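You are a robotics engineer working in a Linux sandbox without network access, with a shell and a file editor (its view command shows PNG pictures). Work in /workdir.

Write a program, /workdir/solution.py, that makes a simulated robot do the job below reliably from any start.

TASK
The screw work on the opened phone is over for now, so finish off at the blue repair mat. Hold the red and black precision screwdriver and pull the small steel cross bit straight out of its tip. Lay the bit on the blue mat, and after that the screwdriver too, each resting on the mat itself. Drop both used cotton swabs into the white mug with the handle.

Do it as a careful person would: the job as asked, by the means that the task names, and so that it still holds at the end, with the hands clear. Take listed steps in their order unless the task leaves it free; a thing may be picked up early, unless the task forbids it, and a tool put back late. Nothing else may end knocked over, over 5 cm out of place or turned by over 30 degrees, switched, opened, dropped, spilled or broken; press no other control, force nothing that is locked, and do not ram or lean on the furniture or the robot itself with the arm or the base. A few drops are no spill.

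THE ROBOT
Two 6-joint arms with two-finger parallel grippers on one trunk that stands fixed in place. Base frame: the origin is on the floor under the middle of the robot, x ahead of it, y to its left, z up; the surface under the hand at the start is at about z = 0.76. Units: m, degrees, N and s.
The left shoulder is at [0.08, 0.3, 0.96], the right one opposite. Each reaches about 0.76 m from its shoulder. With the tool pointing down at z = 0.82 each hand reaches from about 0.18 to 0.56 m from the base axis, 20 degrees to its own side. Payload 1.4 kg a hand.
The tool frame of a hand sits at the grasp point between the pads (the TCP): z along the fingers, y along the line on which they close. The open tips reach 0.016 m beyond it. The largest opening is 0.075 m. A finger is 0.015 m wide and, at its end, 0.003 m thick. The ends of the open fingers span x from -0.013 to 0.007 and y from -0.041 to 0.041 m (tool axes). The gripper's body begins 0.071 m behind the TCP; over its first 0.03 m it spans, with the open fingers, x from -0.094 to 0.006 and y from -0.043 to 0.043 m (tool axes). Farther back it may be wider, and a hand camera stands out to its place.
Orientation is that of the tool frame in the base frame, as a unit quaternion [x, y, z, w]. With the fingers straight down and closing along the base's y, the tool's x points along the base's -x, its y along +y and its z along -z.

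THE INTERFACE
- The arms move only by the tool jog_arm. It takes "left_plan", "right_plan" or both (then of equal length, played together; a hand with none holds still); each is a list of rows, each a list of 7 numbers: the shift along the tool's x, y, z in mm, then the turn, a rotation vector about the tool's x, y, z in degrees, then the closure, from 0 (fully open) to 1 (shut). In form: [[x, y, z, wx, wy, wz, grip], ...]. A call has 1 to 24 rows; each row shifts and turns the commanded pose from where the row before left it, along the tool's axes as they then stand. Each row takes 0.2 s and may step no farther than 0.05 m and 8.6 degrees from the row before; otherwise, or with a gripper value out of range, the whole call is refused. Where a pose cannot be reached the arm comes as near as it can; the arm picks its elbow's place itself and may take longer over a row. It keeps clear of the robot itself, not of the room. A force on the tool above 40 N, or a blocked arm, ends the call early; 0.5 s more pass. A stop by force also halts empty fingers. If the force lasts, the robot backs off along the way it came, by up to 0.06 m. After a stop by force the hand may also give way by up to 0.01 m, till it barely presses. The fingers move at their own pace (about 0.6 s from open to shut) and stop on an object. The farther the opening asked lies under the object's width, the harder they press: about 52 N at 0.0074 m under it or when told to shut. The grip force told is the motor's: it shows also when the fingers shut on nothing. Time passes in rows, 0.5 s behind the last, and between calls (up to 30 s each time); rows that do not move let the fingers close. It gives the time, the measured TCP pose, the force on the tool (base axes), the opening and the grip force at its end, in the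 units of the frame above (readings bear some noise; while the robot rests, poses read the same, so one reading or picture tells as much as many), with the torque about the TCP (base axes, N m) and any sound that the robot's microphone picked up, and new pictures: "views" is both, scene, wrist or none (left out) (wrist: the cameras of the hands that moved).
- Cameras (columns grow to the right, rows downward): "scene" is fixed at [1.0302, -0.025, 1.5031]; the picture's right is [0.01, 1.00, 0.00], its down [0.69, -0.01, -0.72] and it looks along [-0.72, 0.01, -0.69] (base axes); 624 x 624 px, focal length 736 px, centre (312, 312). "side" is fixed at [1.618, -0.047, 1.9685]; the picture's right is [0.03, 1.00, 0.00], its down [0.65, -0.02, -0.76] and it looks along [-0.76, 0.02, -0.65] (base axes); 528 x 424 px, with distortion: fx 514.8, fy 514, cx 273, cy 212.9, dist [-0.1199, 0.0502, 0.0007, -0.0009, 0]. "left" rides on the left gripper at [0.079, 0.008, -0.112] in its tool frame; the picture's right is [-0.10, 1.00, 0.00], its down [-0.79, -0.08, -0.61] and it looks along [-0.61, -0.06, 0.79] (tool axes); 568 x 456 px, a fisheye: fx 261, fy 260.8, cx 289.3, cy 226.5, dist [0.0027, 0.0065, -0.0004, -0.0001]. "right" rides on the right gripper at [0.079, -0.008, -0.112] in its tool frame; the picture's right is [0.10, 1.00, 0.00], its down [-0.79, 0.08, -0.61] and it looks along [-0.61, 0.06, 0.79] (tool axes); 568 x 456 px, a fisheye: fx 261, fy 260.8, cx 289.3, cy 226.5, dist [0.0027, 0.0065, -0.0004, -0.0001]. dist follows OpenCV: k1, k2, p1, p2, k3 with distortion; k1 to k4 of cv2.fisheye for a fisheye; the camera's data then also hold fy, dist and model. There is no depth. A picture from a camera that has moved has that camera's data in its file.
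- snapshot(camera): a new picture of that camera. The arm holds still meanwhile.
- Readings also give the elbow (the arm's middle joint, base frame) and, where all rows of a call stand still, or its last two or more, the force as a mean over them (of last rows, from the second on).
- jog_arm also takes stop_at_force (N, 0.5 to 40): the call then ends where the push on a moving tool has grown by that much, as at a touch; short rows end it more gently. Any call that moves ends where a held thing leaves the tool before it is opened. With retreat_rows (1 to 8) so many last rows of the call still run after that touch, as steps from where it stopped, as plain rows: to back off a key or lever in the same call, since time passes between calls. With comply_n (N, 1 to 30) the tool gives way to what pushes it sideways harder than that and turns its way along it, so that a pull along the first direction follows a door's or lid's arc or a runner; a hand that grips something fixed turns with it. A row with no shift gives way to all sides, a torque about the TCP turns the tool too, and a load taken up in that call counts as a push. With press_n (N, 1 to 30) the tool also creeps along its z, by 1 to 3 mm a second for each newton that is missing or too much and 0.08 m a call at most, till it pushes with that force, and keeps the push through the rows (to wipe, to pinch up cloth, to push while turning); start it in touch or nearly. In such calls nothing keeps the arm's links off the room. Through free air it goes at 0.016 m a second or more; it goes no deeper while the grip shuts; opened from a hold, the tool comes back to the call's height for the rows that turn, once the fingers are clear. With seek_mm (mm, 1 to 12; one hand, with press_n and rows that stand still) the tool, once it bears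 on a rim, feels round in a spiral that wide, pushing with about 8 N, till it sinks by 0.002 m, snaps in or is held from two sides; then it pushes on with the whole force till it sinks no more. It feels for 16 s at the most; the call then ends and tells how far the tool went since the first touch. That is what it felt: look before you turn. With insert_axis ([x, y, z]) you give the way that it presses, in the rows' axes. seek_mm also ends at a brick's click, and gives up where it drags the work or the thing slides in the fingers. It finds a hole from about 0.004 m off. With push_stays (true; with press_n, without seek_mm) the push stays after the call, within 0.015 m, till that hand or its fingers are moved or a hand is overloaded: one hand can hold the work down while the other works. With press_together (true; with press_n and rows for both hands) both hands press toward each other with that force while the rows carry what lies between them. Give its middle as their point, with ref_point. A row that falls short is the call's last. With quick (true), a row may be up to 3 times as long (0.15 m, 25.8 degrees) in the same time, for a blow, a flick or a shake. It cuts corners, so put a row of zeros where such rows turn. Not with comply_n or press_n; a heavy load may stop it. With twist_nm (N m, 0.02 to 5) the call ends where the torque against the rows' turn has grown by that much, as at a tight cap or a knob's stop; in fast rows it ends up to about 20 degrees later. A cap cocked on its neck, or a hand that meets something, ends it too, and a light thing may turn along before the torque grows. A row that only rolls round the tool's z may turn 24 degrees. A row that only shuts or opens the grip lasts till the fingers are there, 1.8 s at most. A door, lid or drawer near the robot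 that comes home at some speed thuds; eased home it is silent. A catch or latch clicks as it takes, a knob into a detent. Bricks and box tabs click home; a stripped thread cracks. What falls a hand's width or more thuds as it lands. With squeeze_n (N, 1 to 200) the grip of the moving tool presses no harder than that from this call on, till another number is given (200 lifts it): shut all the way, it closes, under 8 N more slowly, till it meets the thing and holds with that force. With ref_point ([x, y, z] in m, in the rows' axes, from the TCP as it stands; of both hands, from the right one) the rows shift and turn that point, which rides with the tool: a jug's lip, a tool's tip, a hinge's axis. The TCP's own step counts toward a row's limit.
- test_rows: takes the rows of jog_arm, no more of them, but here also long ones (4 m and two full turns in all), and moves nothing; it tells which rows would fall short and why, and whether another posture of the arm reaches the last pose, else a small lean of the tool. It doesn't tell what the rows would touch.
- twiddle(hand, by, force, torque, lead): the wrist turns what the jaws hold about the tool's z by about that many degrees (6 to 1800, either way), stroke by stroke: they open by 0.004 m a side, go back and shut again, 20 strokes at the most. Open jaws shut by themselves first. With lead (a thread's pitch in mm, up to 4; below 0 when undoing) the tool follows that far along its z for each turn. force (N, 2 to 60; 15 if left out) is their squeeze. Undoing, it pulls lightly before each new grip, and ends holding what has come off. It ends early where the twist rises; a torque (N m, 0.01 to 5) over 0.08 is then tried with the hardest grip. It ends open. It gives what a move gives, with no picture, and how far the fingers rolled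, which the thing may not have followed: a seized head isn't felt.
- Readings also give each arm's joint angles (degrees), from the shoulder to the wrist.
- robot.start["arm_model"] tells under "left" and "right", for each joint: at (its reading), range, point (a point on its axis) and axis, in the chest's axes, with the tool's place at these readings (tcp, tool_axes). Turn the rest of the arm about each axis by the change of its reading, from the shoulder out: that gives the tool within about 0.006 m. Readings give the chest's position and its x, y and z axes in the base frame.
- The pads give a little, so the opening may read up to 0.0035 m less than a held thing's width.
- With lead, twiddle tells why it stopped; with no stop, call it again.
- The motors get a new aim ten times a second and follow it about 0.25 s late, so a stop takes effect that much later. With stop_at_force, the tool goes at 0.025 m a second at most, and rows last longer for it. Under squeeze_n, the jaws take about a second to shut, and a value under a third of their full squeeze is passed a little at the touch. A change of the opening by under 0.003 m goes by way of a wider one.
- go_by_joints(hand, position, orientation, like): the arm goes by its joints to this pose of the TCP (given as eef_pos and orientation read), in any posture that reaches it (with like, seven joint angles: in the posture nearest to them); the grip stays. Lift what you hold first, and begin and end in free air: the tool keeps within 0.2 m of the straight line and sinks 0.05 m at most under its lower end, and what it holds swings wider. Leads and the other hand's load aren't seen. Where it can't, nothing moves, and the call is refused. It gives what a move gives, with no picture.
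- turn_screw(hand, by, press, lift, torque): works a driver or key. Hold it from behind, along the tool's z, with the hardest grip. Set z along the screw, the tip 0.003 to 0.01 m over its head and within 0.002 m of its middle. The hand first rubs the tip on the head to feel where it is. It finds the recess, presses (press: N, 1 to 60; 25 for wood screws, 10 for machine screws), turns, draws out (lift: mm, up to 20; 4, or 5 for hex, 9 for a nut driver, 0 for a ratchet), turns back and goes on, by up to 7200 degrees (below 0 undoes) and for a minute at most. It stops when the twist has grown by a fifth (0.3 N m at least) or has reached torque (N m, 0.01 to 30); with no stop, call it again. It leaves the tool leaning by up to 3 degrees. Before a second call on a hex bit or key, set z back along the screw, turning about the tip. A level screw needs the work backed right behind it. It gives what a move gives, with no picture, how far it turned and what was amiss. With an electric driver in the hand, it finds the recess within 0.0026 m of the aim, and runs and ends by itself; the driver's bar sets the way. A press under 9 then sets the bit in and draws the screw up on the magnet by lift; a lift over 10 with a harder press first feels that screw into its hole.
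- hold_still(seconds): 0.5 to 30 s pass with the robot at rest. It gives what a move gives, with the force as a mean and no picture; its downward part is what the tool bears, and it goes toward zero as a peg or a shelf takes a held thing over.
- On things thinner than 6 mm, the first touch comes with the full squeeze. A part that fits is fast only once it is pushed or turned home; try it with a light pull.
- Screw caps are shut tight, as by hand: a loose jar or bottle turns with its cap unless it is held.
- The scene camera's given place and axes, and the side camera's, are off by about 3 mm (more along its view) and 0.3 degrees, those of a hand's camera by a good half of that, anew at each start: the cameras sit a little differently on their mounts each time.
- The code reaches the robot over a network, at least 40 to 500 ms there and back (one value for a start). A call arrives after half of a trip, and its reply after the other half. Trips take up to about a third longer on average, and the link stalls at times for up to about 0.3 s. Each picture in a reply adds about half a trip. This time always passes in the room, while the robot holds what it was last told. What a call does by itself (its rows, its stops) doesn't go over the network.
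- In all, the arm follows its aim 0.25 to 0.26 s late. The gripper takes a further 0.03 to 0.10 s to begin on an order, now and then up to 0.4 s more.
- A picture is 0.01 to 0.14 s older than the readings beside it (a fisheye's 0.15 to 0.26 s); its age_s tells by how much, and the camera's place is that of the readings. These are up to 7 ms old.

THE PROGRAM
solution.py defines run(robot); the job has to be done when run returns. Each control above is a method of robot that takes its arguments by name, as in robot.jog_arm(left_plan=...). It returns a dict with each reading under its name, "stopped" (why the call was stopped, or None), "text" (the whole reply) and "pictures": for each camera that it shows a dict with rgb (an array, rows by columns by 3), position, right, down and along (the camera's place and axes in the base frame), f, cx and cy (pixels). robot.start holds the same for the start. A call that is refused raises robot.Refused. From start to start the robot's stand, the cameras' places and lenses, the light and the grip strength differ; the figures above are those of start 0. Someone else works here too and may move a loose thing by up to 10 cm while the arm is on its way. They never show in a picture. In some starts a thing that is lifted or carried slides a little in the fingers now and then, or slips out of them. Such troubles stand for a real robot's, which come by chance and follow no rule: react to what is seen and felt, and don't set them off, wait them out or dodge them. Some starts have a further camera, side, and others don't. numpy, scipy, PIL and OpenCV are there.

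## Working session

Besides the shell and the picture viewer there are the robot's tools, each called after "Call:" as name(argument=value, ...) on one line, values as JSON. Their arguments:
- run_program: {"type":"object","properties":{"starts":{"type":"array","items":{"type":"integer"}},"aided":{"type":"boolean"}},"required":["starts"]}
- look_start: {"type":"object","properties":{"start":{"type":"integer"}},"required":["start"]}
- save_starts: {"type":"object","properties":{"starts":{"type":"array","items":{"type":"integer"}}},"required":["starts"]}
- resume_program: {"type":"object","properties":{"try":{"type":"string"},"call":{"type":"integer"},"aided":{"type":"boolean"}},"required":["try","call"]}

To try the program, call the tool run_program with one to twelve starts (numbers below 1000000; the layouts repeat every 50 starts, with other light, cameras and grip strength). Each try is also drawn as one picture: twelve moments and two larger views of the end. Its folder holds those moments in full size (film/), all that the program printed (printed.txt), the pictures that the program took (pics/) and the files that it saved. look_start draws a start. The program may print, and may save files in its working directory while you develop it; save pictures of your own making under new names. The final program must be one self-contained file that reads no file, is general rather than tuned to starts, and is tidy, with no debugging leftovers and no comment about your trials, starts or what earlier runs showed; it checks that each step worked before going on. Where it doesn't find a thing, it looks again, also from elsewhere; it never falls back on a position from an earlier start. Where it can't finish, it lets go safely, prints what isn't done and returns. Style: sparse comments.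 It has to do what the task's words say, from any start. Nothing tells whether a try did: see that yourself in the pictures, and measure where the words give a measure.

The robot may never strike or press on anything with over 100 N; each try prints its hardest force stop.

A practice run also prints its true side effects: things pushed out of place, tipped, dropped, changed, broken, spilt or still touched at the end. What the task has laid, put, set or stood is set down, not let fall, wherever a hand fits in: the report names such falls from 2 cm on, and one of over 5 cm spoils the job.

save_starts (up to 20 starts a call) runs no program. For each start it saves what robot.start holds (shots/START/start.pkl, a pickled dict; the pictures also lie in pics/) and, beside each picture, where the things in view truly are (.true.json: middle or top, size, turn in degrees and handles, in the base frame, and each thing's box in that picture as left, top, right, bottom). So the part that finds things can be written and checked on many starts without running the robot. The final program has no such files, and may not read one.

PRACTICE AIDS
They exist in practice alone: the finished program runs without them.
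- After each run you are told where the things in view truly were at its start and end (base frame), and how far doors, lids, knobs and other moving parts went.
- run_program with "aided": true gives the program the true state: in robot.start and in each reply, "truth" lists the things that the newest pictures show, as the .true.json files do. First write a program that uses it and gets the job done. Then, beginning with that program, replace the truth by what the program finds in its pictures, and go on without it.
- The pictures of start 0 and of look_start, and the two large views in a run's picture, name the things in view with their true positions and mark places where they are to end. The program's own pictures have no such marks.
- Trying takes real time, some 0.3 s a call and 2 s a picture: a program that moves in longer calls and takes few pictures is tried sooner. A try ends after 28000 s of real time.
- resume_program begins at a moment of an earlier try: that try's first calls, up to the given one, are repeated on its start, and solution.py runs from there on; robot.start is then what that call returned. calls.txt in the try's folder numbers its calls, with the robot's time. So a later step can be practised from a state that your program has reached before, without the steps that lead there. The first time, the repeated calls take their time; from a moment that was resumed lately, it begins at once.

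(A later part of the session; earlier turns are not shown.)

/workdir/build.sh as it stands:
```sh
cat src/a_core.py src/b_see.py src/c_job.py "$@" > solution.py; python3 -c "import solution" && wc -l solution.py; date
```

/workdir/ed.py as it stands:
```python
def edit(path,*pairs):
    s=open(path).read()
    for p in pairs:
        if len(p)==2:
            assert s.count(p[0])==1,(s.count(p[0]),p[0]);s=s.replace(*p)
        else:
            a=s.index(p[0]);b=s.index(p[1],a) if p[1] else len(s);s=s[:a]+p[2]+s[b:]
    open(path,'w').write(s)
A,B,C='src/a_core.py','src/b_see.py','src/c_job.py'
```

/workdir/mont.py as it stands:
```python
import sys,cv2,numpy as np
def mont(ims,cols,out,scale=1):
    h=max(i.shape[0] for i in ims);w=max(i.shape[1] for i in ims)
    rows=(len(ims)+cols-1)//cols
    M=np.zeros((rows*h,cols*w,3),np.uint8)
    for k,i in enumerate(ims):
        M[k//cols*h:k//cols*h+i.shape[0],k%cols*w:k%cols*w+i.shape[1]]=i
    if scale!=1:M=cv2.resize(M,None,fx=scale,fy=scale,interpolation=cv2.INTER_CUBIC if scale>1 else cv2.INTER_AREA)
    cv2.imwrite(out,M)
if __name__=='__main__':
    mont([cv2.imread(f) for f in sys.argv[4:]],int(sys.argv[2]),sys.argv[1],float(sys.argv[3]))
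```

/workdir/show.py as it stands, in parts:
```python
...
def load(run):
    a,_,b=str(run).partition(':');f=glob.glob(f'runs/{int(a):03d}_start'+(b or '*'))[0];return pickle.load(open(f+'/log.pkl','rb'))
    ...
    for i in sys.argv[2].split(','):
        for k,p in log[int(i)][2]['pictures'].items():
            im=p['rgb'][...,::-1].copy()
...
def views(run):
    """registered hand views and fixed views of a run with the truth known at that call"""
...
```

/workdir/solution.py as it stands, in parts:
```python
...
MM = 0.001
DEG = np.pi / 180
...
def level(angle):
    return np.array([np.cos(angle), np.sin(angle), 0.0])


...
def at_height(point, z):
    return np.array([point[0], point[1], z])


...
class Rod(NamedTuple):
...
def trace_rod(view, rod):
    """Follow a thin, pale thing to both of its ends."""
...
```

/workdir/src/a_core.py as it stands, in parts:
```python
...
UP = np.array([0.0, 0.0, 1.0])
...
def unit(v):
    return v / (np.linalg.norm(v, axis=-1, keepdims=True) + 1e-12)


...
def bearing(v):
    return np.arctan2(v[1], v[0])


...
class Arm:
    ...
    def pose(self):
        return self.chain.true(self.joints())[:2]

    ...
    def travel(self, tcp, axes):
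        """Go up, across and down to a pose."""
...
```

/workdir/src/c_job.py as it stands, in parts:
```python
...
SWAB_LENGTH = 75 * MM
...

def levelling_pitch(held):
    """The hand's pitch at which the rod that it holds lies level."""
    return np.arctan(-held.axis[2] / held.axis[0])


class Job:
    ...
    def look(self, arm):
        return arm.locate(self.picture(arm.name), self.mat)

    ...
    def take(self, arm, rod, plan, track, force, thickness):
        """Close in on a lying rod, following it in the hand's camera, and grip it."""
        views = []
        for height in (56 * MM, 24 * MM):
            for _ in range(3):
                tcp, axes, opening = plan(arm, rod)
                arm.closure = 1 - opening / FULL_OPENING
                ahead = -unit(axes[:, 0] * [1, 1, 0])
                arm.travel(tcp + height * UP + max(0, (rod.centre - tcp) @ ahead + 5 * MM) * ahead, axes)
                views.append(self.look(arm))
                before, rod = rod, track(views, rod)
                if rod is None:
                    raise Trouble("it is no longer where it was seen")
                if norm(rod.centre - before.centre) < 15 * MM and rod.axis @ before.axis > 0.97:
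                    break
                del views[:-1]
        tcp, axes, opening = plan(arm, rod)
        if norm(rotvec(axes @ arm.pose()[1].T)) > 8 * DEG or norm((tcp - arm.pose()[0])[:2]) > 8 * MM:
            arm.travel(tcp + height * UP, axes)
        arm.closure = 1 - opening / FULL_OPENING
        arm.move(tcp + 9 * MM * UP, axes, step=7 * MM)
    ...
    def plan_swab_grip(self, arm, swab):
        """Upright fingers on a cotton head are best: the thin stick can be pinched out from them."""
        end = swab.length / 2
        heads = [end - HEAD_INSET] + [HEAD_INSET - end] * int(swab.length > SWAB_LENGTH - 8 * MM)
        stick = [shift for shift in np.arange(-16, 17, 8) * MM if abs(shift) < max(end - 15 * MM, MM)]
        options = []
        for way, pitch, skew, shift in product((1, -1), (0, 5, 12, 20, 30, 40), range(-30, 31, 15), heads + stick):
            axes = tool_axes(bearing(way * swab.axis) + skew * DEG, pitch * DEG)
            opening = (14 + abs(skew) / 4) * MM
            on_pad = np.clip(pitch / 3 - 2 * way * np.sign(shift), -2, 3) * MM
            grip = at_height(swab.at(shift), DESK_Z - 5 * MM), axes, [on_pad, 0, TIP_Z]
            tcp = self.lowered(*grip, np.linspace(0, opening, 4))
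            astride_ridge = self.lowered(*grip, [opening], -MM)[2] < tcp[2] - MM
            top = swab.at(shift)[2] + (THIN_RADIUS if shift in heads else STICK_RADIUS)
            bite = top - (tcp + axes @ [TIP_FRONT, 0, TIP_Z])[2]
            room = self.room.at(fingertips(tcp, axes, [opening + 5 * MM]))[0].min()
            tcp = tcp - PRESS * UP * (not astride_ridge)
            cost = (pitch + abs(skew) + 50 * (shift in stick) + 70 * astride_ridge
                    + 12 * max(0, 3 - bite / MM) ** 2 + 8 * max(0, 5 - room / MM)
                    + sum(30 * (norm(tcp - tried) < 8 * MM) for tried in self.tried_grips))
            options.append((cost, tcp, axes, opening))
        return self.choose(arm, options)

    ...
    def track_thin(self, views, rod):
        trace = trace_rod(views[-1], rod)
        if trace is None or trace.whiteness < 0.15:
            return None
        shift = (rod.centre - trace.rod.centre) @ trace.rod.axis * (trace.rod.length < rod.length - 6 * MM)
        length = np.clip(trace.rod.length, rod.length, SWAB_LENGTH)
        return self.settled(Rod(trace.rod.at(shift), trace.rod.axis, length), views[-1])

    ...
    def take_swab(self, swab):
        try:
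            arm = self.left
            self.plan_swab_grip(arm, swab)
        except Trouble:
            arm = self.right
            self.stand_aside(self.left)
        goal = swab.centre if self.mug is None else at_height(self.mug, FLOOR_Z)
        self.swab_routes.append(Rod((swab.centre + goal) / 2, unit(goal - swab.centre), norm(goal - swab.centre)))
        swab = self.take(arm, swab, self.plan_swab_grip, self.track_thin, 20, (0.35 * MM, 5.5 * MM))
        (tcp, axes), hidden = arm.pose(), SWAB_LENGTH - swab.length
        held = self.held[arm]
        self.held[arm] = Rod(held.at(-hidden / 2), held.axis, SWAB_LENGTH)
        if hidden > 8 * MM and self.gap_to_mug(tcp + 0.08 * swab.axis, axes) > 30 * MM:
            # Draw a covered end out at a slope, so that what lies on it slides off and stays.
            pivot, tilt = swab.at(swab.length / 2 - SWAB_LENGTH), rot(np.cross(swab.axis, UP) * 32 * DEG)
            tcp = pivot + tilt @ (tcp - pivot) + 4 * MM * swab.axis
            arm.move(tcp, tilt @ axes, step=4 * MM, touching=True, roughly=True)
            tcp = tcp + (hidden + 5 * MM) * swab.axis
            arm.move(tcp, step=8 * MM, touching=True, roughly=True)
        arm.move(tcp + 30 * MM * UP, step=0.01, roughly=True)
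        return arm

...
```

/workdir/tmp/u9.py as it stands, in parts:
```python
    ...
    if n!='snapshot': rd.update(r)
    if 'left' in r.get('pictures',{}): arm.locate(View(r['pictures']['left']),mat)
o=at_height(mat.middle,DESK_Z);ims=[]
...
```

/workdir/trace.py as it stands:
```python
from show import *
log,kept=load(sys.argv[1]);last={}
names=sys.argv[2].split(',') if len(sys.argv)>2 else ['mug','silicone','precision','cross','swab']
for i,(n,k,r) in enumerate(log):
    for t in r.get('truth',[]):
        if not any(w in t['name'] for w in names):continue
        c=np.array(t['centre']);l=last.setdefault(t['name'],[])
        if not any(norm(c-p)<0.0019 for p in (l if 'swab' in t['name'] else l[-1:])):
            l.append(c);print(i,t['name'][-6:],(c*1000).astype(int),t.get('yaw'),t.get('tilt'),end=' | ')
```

```bash
cd /workdir && grep -n "" runs/021_start1/dbg.txt | sed -n '/\[17[6-9]\]/,/\[20[0-2]\]/p' | cut -c1-170 | head -50; python3 - <<'E'
from show import *
log,_=load('21:1')
print([(i,list(r['pictures'])) for i,(n,k,r) in enumerate(log) if r.get('pictures') and 'left' in r['pictures']][:70].__repr__().replace("['left']",''))
E
```

```text
196:[176] look left ok jump (-0.3 0.6 -0.3) 0.2 mount (0.6 -1.0 -0.9) 14
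197:[176] FIND_SWAB Rod((24.9 22.4 5.0) h79 s0 L58)
198:[177] move left (28.6 41.1 134.9) err (-1.2 0.5 -1.7) F5 q [18 43 65 69 90 96] t 310.5
199:[178] move left (28.6 41.1 69.2) err (-3.5 0.6 -5.1) F10 q [18 46 75 56 90 96] t 312.6
200:[179] look left ok jump (0.4 1.2 2.3) 0.5 mount (0.6 -1.0 -0.9) 14
201:[179] TRACK_THIN Rod((23.9 16.5 5.0) h79 s0 L71)
202:[181] move left (23.0 11.6 70.0) err (-2.6 1.4 -5.5) F11 q [ 32  54  61  62  90 -69] t 321.2
203:[182] move left (23.0 11.6 37.2) err (-2.5 1.4 -6.5) F4 q [ 32  56  64  57  90 -69] t 323
204:[183] look left ok jump (0.1 -0.4 -0.5) 0.2 mount (0.6 -0.9 -0.9) 15
205:[183] TRACK_THIN Rod((24.1 19.0 5.0) h79 s0 L71)
206:[184] move left (20.6 12.6 70.0) err (-1.8 0.8 -4.5) F7 q [ 32  54  61  63  90 -69] t 325.2
207:[186] move left (29.1 44.0 70.0) err (-2.4 1.0 -4.7) F6 q [18 46 75 56 90 96] t 333.2
208:[187] move left (29.1 44.0 37.2) err (-1.7 0.7 -2.9) F5 q [18 48 78 50 90 96] t 335
209:[188] move left (29.1 44.0 22.2) err (-2.0 0.6 -1.3) F8 q [18 50 79 48 90 96] t 336.8
210:[194] settle left (0.2 -2.1 -1.3) -> (0.6 -3.4 -3.9) 6
211:[195] move left (29.1 44.0 13.2) err (-2.1 0.6 4.3) F5 q [18 50 79 47 90 95] t 345.6
212:[196] SHUT left 0.0033 23.8
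213:[196] TAKE Rod((24.1 19.0 5.0) h79 s0 L71) held Rod((25.2 0.0 12.3) h180 s-0 L71)
214:[197] move left (30.0 43.6 25.2) err (-2.3 0.7 -4.9) F7 q [18 49 80 47 90 96] t 349.7
215:[198] move left (29.1 44.0 17.2) err (3.5 -1.3 0.4) F7 q [18 50 80 46 90 96] t 351.2
216:[199] TRIAL ['A'] err 4.0 dz 0.0 op 3.3/3.3 gf 24/24 lift 5 moved 4 jolt 1 
217:[200] move left (32.6 42.4 37.2) err (-1.7 0.5 -4.1) F2 q [18 48 79 48 90 96] t 354
[(0, ['scene', 'right', 'left', 'side']), (5, ), (7, ), (15, ), (18, ), (20, ), (31, ), (33, ), (43, ), (45, ), (55, ), (57, ), (66, ), (69, ), (71, ), (84, ), (92, ), (95, ), (97, ), (106, ), (109, ), (111, ), (120, ), (123, ), (128, ), (147, ), (149, ), (168, ), (176, ), (179, ), (183, ), (202, ), (210, ), (213, ), (215, ), (224, ), (228, ), (232, ), (234, ), (240, ), (243, ), (246, ), (253, ), (257, ), (261, ), (265, ), (269, )]
```

```bash
cd /workdir && python3 show.py 21:1 18,20,55,57,95,97,176,179,183 3 1.4 130,100,450,400
```

```text
(no output)
```

View /workdir/tmp/a.png

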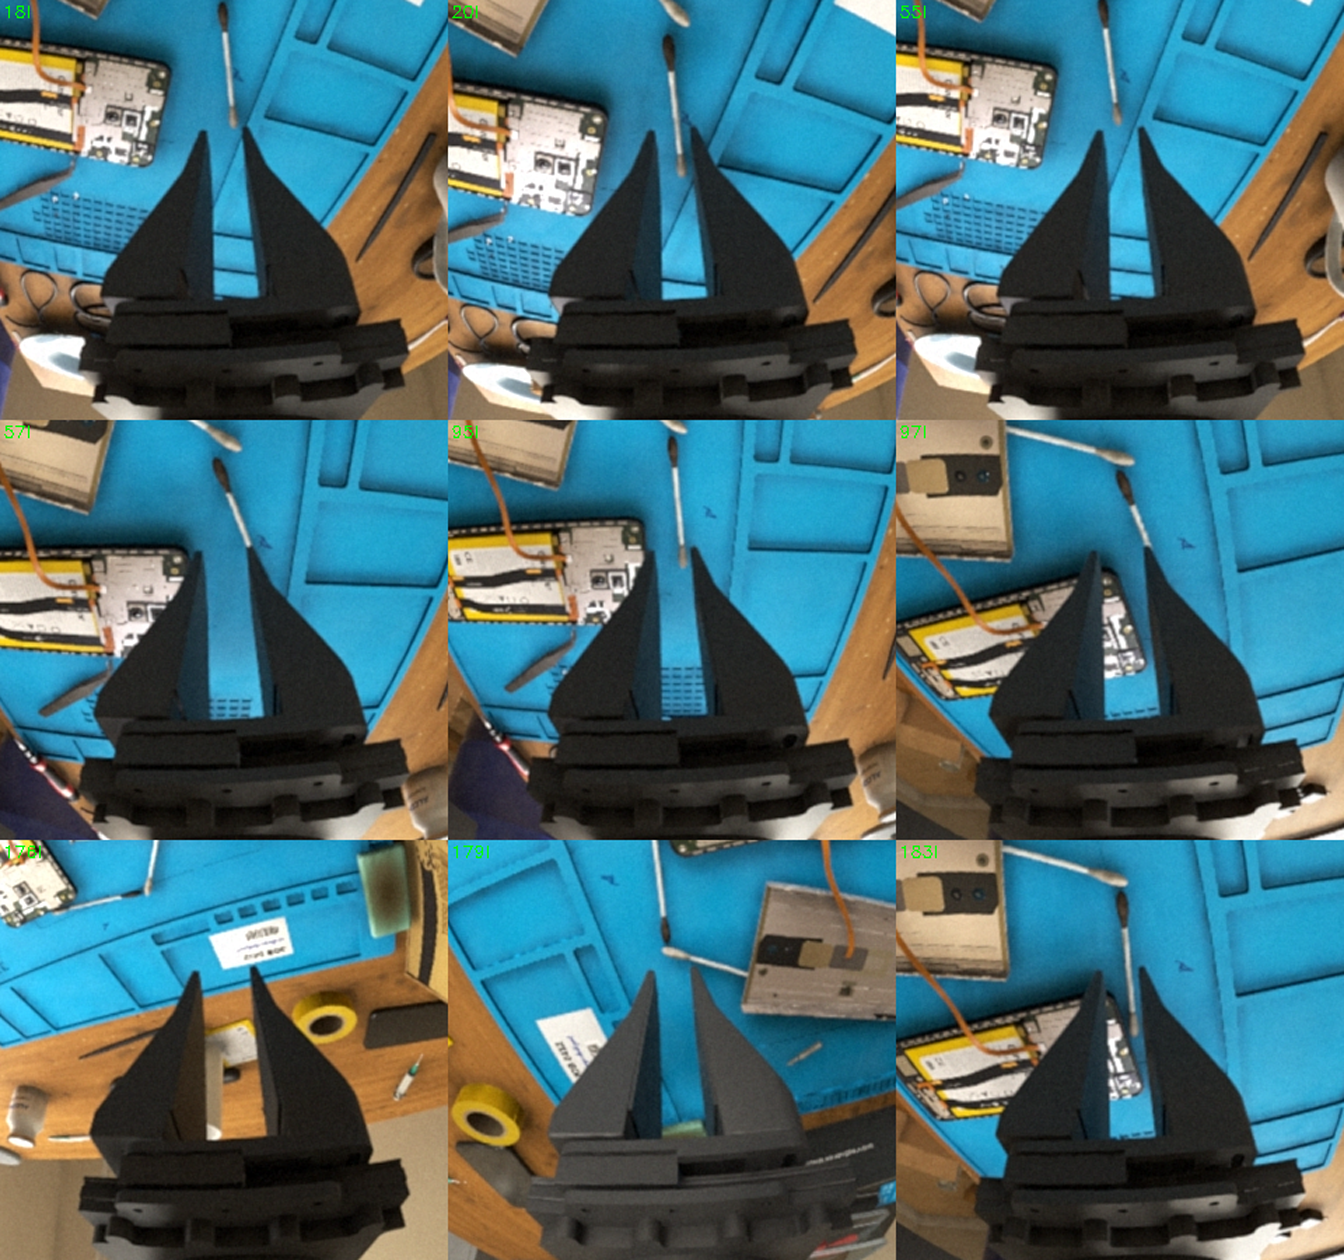

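```bash
cd /workdir && for d in runs/015_* runs/02[01]_*; do echo -n "$(basename $d) "; grep -E "TRACK_THIN" $d/dbg.txt | head -2 | sed 's/.*Rod(//' | tr '\n' ' '; echo; done; cat > tmp/v1.py <<'E'
import sys;sys.path[:0]=['.']
from show import *
import solution as S
mat,off,V=views('21:1')
for c,guess in ((57,(38.5,9.1,-69)),(97,(30.6,8.5,-86)),(111,(30.6,8.5,-86))):
    v=[x for x in V if x[0]==c and x[1]=='left'][0][2]
    rod=S.Rod(at_height(mat.middle,0.765)+[guess[0]*MM,guess[1]*MM,0],level(guess[2]*DEG),.075)
    t=S.trace_rod(v,rod);print(c,t)
E
python3 tmp/v1.py
```

```text
015_start27 (40.9 8.5 5.0) h-68 s0 L72) (40.7 9.0 5.0) h-68 s0 L72) 
015_start33 (41.1 8.0 5.0) h-69 s0 L72) (41.1 8.0 5.0) h-69 s0 L72) 
015_start40 (40.9 8.5 5.0) h-69 s0 L72) (41.0 8.0 5.0) h-69 s0 L72) 
015_start41 (40.8 8.7 5.0) h-69 s0 L72) (40.8 8.2 5.0) h-69 s0 L72) 
015_start42 (40.6 9.1 5.0) h-69 s0 L72) (40.9 8.2 5.0) h-69 s0 L72) 
015_start43 (40.8 8.7 5.0) h-69 s0 L72) (40.7 8.6 5.0) h-69 s0 L72) 
015_start44 (41.0 8.3 5.0) h-69 s0 L72) (40.8 8.3 5.0) h-69 s0 L72) 
015_start45 (40.8 8.7 5.0) h-69 s0 L72) (41.1 7.7 5.0) h-69 s0 L72) 
015_start46 (40.5 9.6 5.0) h-69 s0 L72) (40.9 8.2 5.0) h-69 s0 L72) 
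015_start47 (41.0 8.2 5.0) h-69 s0 L72) (41.0 8.2 5.0) h-69 s0 L72) 
015_start48 (40.8 8.7 5.0) h-69 s0 L72) (40.7 8.6 5.0) h-69 s0 L72) 
015_start49 (41.1 7.8 5.0) h-70 s0 L72) (41.0 7.8 5.0) h-70 s0 L72) 
020_start41 (14.0 62.5 5.0) h-34 s0 L53) [34] TRACK_THIN None 
020_start44 (13.9 62.4 5.0) h-34 s0 L53) (12.6 59.6 5.0) h-35 s0 L53) 
020_start47 (13.5 62.7 5.0) h-33 s0 L52) (14.4 63.1 5.0) h-33 s0 L53) 
020_start48 (14.0 62.5 5.0) h-34 s0 L51) (11.5 58.8 5.0) h-38 s0 L51) 
021_start1 (41.0 7.7 5.0) h-70 s0 L75) (41.0 7.7 5.0) h-70 s0 L75) 
021_start41 (41.0 8.2 5.0) h-69 s0 L75) (41.1 8.3 5.0) h-69 s0 L75) 
021_start44 (40.7 9.0 5.0) h-69 s0 L75) (40.7 8.4 5.0) h-69 s0 L75) 
021_start47 (41.1 8.2 5.0) h-69 s0 L75) (40.8 8.7 5.0) h-69 s0 L75) 
57 Trace(rod=Rod(centre=array([0.5, 0.1, 0.8]), axis=array([ 0.3, -0.9,  0. ]), length=0.065), width=np.float64(0.0015), whiteness=np.float32(0.1057045), tint=np.float32(0.024943216), plain_ground=np.float64(1.0))
97 Trace(rod=Rod(centre=array([0.5, 0.1, 0.8]), axis=array([ 0., -1.,  0.]), length=0.067), width=np.float64(0.0035), whiteness=np.float32(0.08938378), tint=np.float32(0.07282801), plain_ground=np.float64(1.0))
111 Trace(rod=Rod(centre=array([0.5, 0.1, 0.8]), axis=array([ 0., -1.,  0.]), length=0.06), width=np.float64(0.002), whiteness=np.float32(0.088974535), tint=np.float32(0.06577337), plain_ground=np.float64(1.0))
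```

```bash
cd /workdir && grep -E "TRIAL|FIND_SWAB|NOTE|FAIL" runs/021_start44/dbg.txt | cut -c1-120 | head -30; python3 trace.py 21:44 swab | cut -c1-1500
```

```text
[15] FIND_SWAB Rod((41.5 7.1 5.0) h-69 s0 L75)
[27] TRIAL ['A'] err 7.3 dz 0.1 op 3.4/3.4 gf 23/23 lift 6 moved 1 jolt 0 
[41] TRIAL ['A'] err 6.8 dz -0.2 op 3.6/3.6 gf 22/22 lift 7 moved 2 jolt 0 
[53] TRIAL ['A'] err 7.2 dz -0.1 op 3.8/3.6 gf 22/22 lift 6 moved 10 jolt 0 
[56] FAIL take it is no longer where it was seen
[56] TRIAL it is no longer where it was seen
[64] FIND_SWAB Rod((30.3 13.0 5.0) h-87 s0 L78)
[77] TRIAL ['A'] err 7.3 dz 0.0 op 4.0/3.8 gf 19/18 lift 9 moved 9 jolt 1 
[80] FAIL take it is no longer where it was seen
[80] TRIAL it is no longer where it was seen
[101] FIND_SWAB Rod((21.6 75.8 5.0) h105 s0 L96)
[116] TRIAL ['A'] err 6.8 dz -0.1 op 1.1/1.1 gf 28/29 lift 7 moved 72 jolt 0 
[123] FAIL take it is no longer where it was seen
[123] TRIAL it is no longer where it was seen
[132] FIND_SWAB Rod((37.3 12.5 5.0) h105 s0 L74)
[137] FAIL take it is no longer where it was seen
[137] TRIAL it is no longer where it was seen
[146] FIND_SWAB Rod((37.3 12.5 5.0) h105 s0 L74)
[158] TRIAL ['A'] err 6.6 dz -0.1 op 3.2/3.6 gf 18/20 lift 8 moved 6 jolt 0 
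[172] TRIAL ['A'] err 6.8 dz 0.0 op 3.6/3.6 gf 23/23 lift 9 moved 3 jolt 0 
[183] TRIAL ['A'] err 7.1 dz 0.0 op 3.6/3.6 gf 24/24 lift 6 moved 2 jolt 0 
[194] TRIAL ['A'] err 8.4 dz -0.2 op 3.6/3.6 gf 24/24 lift 10 moved 3 jolt 1 
[205] TRIAL ['A'] err 6.9 dz -0.1 op 3.6/3.6 gf 24/23 lift 6 moved 1 jolt 0 
[210] FIND_SWAB Rod((23.2 16.5 5.0) h90 s0 L74)
[225] FAIL take the fingers did not get it alone
0 n swab [459  87 765] -69.0 30 | 0 n swab [420 149 765] 147.0 29 | 25 n swab [459  87 771] -69.0 52 | 26 n swab [457  88 766] -69.0 52 | 39 n swab [457  88 772] -69.0 31 | 40 n swab [458  90 766] -69.0 30 | 50 n swab [449  91 765] -87.0 90 | 51 n swab [449  91 771] -87.0 90 | 74 n swab [456  92 766] -74.0 60 | 74 n swab [438 163 766] 104.0 27 | 75 n swab [457  92 774] -75.0 61 | 75 n swab [438 162 774] 104.0 27 | 114 n swab [454  92 772] -75.0 37 | 115 n swab [443 120 798] -90.0 106 | 116 n swab [416 106 768] -129.0 26 | 155 n swab [447  92 766] -89.0 65 | 156 n swab [446  93 773] -89.0 41 | 157 n swab [448  92 769] -89.0 42 | 170 n swab [448  91 774] -89.0 31 | 172 n swab [409 105 769] -112.0 90 | 180 n swab [445  92 765] -89.0 30 | 181 n swab [443  92 771] -90.0 29 | 191 n swab [441  93 765] -90.0 31 | 192 n swab [443  93 775] -90.0 31 | 193 n swab [442  95 767] -90.0 31 | 194 n swab [442  95 765] -90.0 30 | 203 n swab [441  94 771] -90.0 29 | 
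```

```bash
cd /workdir && cp -r src tmp/src_021 && cat > tmp/e1.py <<'E'
import sys;sys.path[:0]=['.']
from ed import *
edit(C,
("""                ahead = -unit(axes[:, 0] * [1, 1, 0])
                arm.travel(tcp + height * UP + max(0, (rod.centre - tcp) @ ahead + 5 * MM) * ahead, axes)
                views.append(self.look(arm))
                before, rod = rod, track(views, rod)
                if rod is None:
""","""                arm.travel(vantage(rod, tcp, axes) + height * UP, axes)
                views.append(self.look(arm))
                before, rod = rod, track(views, rod)
                if rod is None:
                    self.tried_grips.append(tcp)
"""),
("""def levelling_pitch(held):""",'''def vantage(rod, tcp, axes):
    """The TCP moved along a rod as far as it takes for the fingers not to hide it."""
    ahead = -np.sign(rod.axis @ axes[:, 0]) * level(bearing(rod.axis))
    return tcp + ahead * max(0, (rod.centre - tcp) @ ahead + (5 + 30 * abs(rod.axis @ axes[:, 1])) * MM)


def levelling_pitch(held):'''),
("""        length = np.clip(trace.rod.length, rod.length, SWAB_LENGTH)
""","""        length = max(trace.rod.length, min(rod.length, SWAB_LENGTH))
"""),
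("""        end = swab.length / 2
""","""        end = min(swab.length / 2, SWAB_LENGTH - swab.length / 2)
"""),
("""        (tcp, axes), hidden = arm.pose(), SWAB_LENGTH - swab.length
""","""        (tcp, axes), hidden = arm.pose(), max(0, SWAB_LENGTH - swab.length)
"""),
)
E
python3 tmp/e1.py && sh build.sh dev/logwrap.py
```

```text
1457 solution.py
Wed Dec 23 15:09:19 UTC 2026
```

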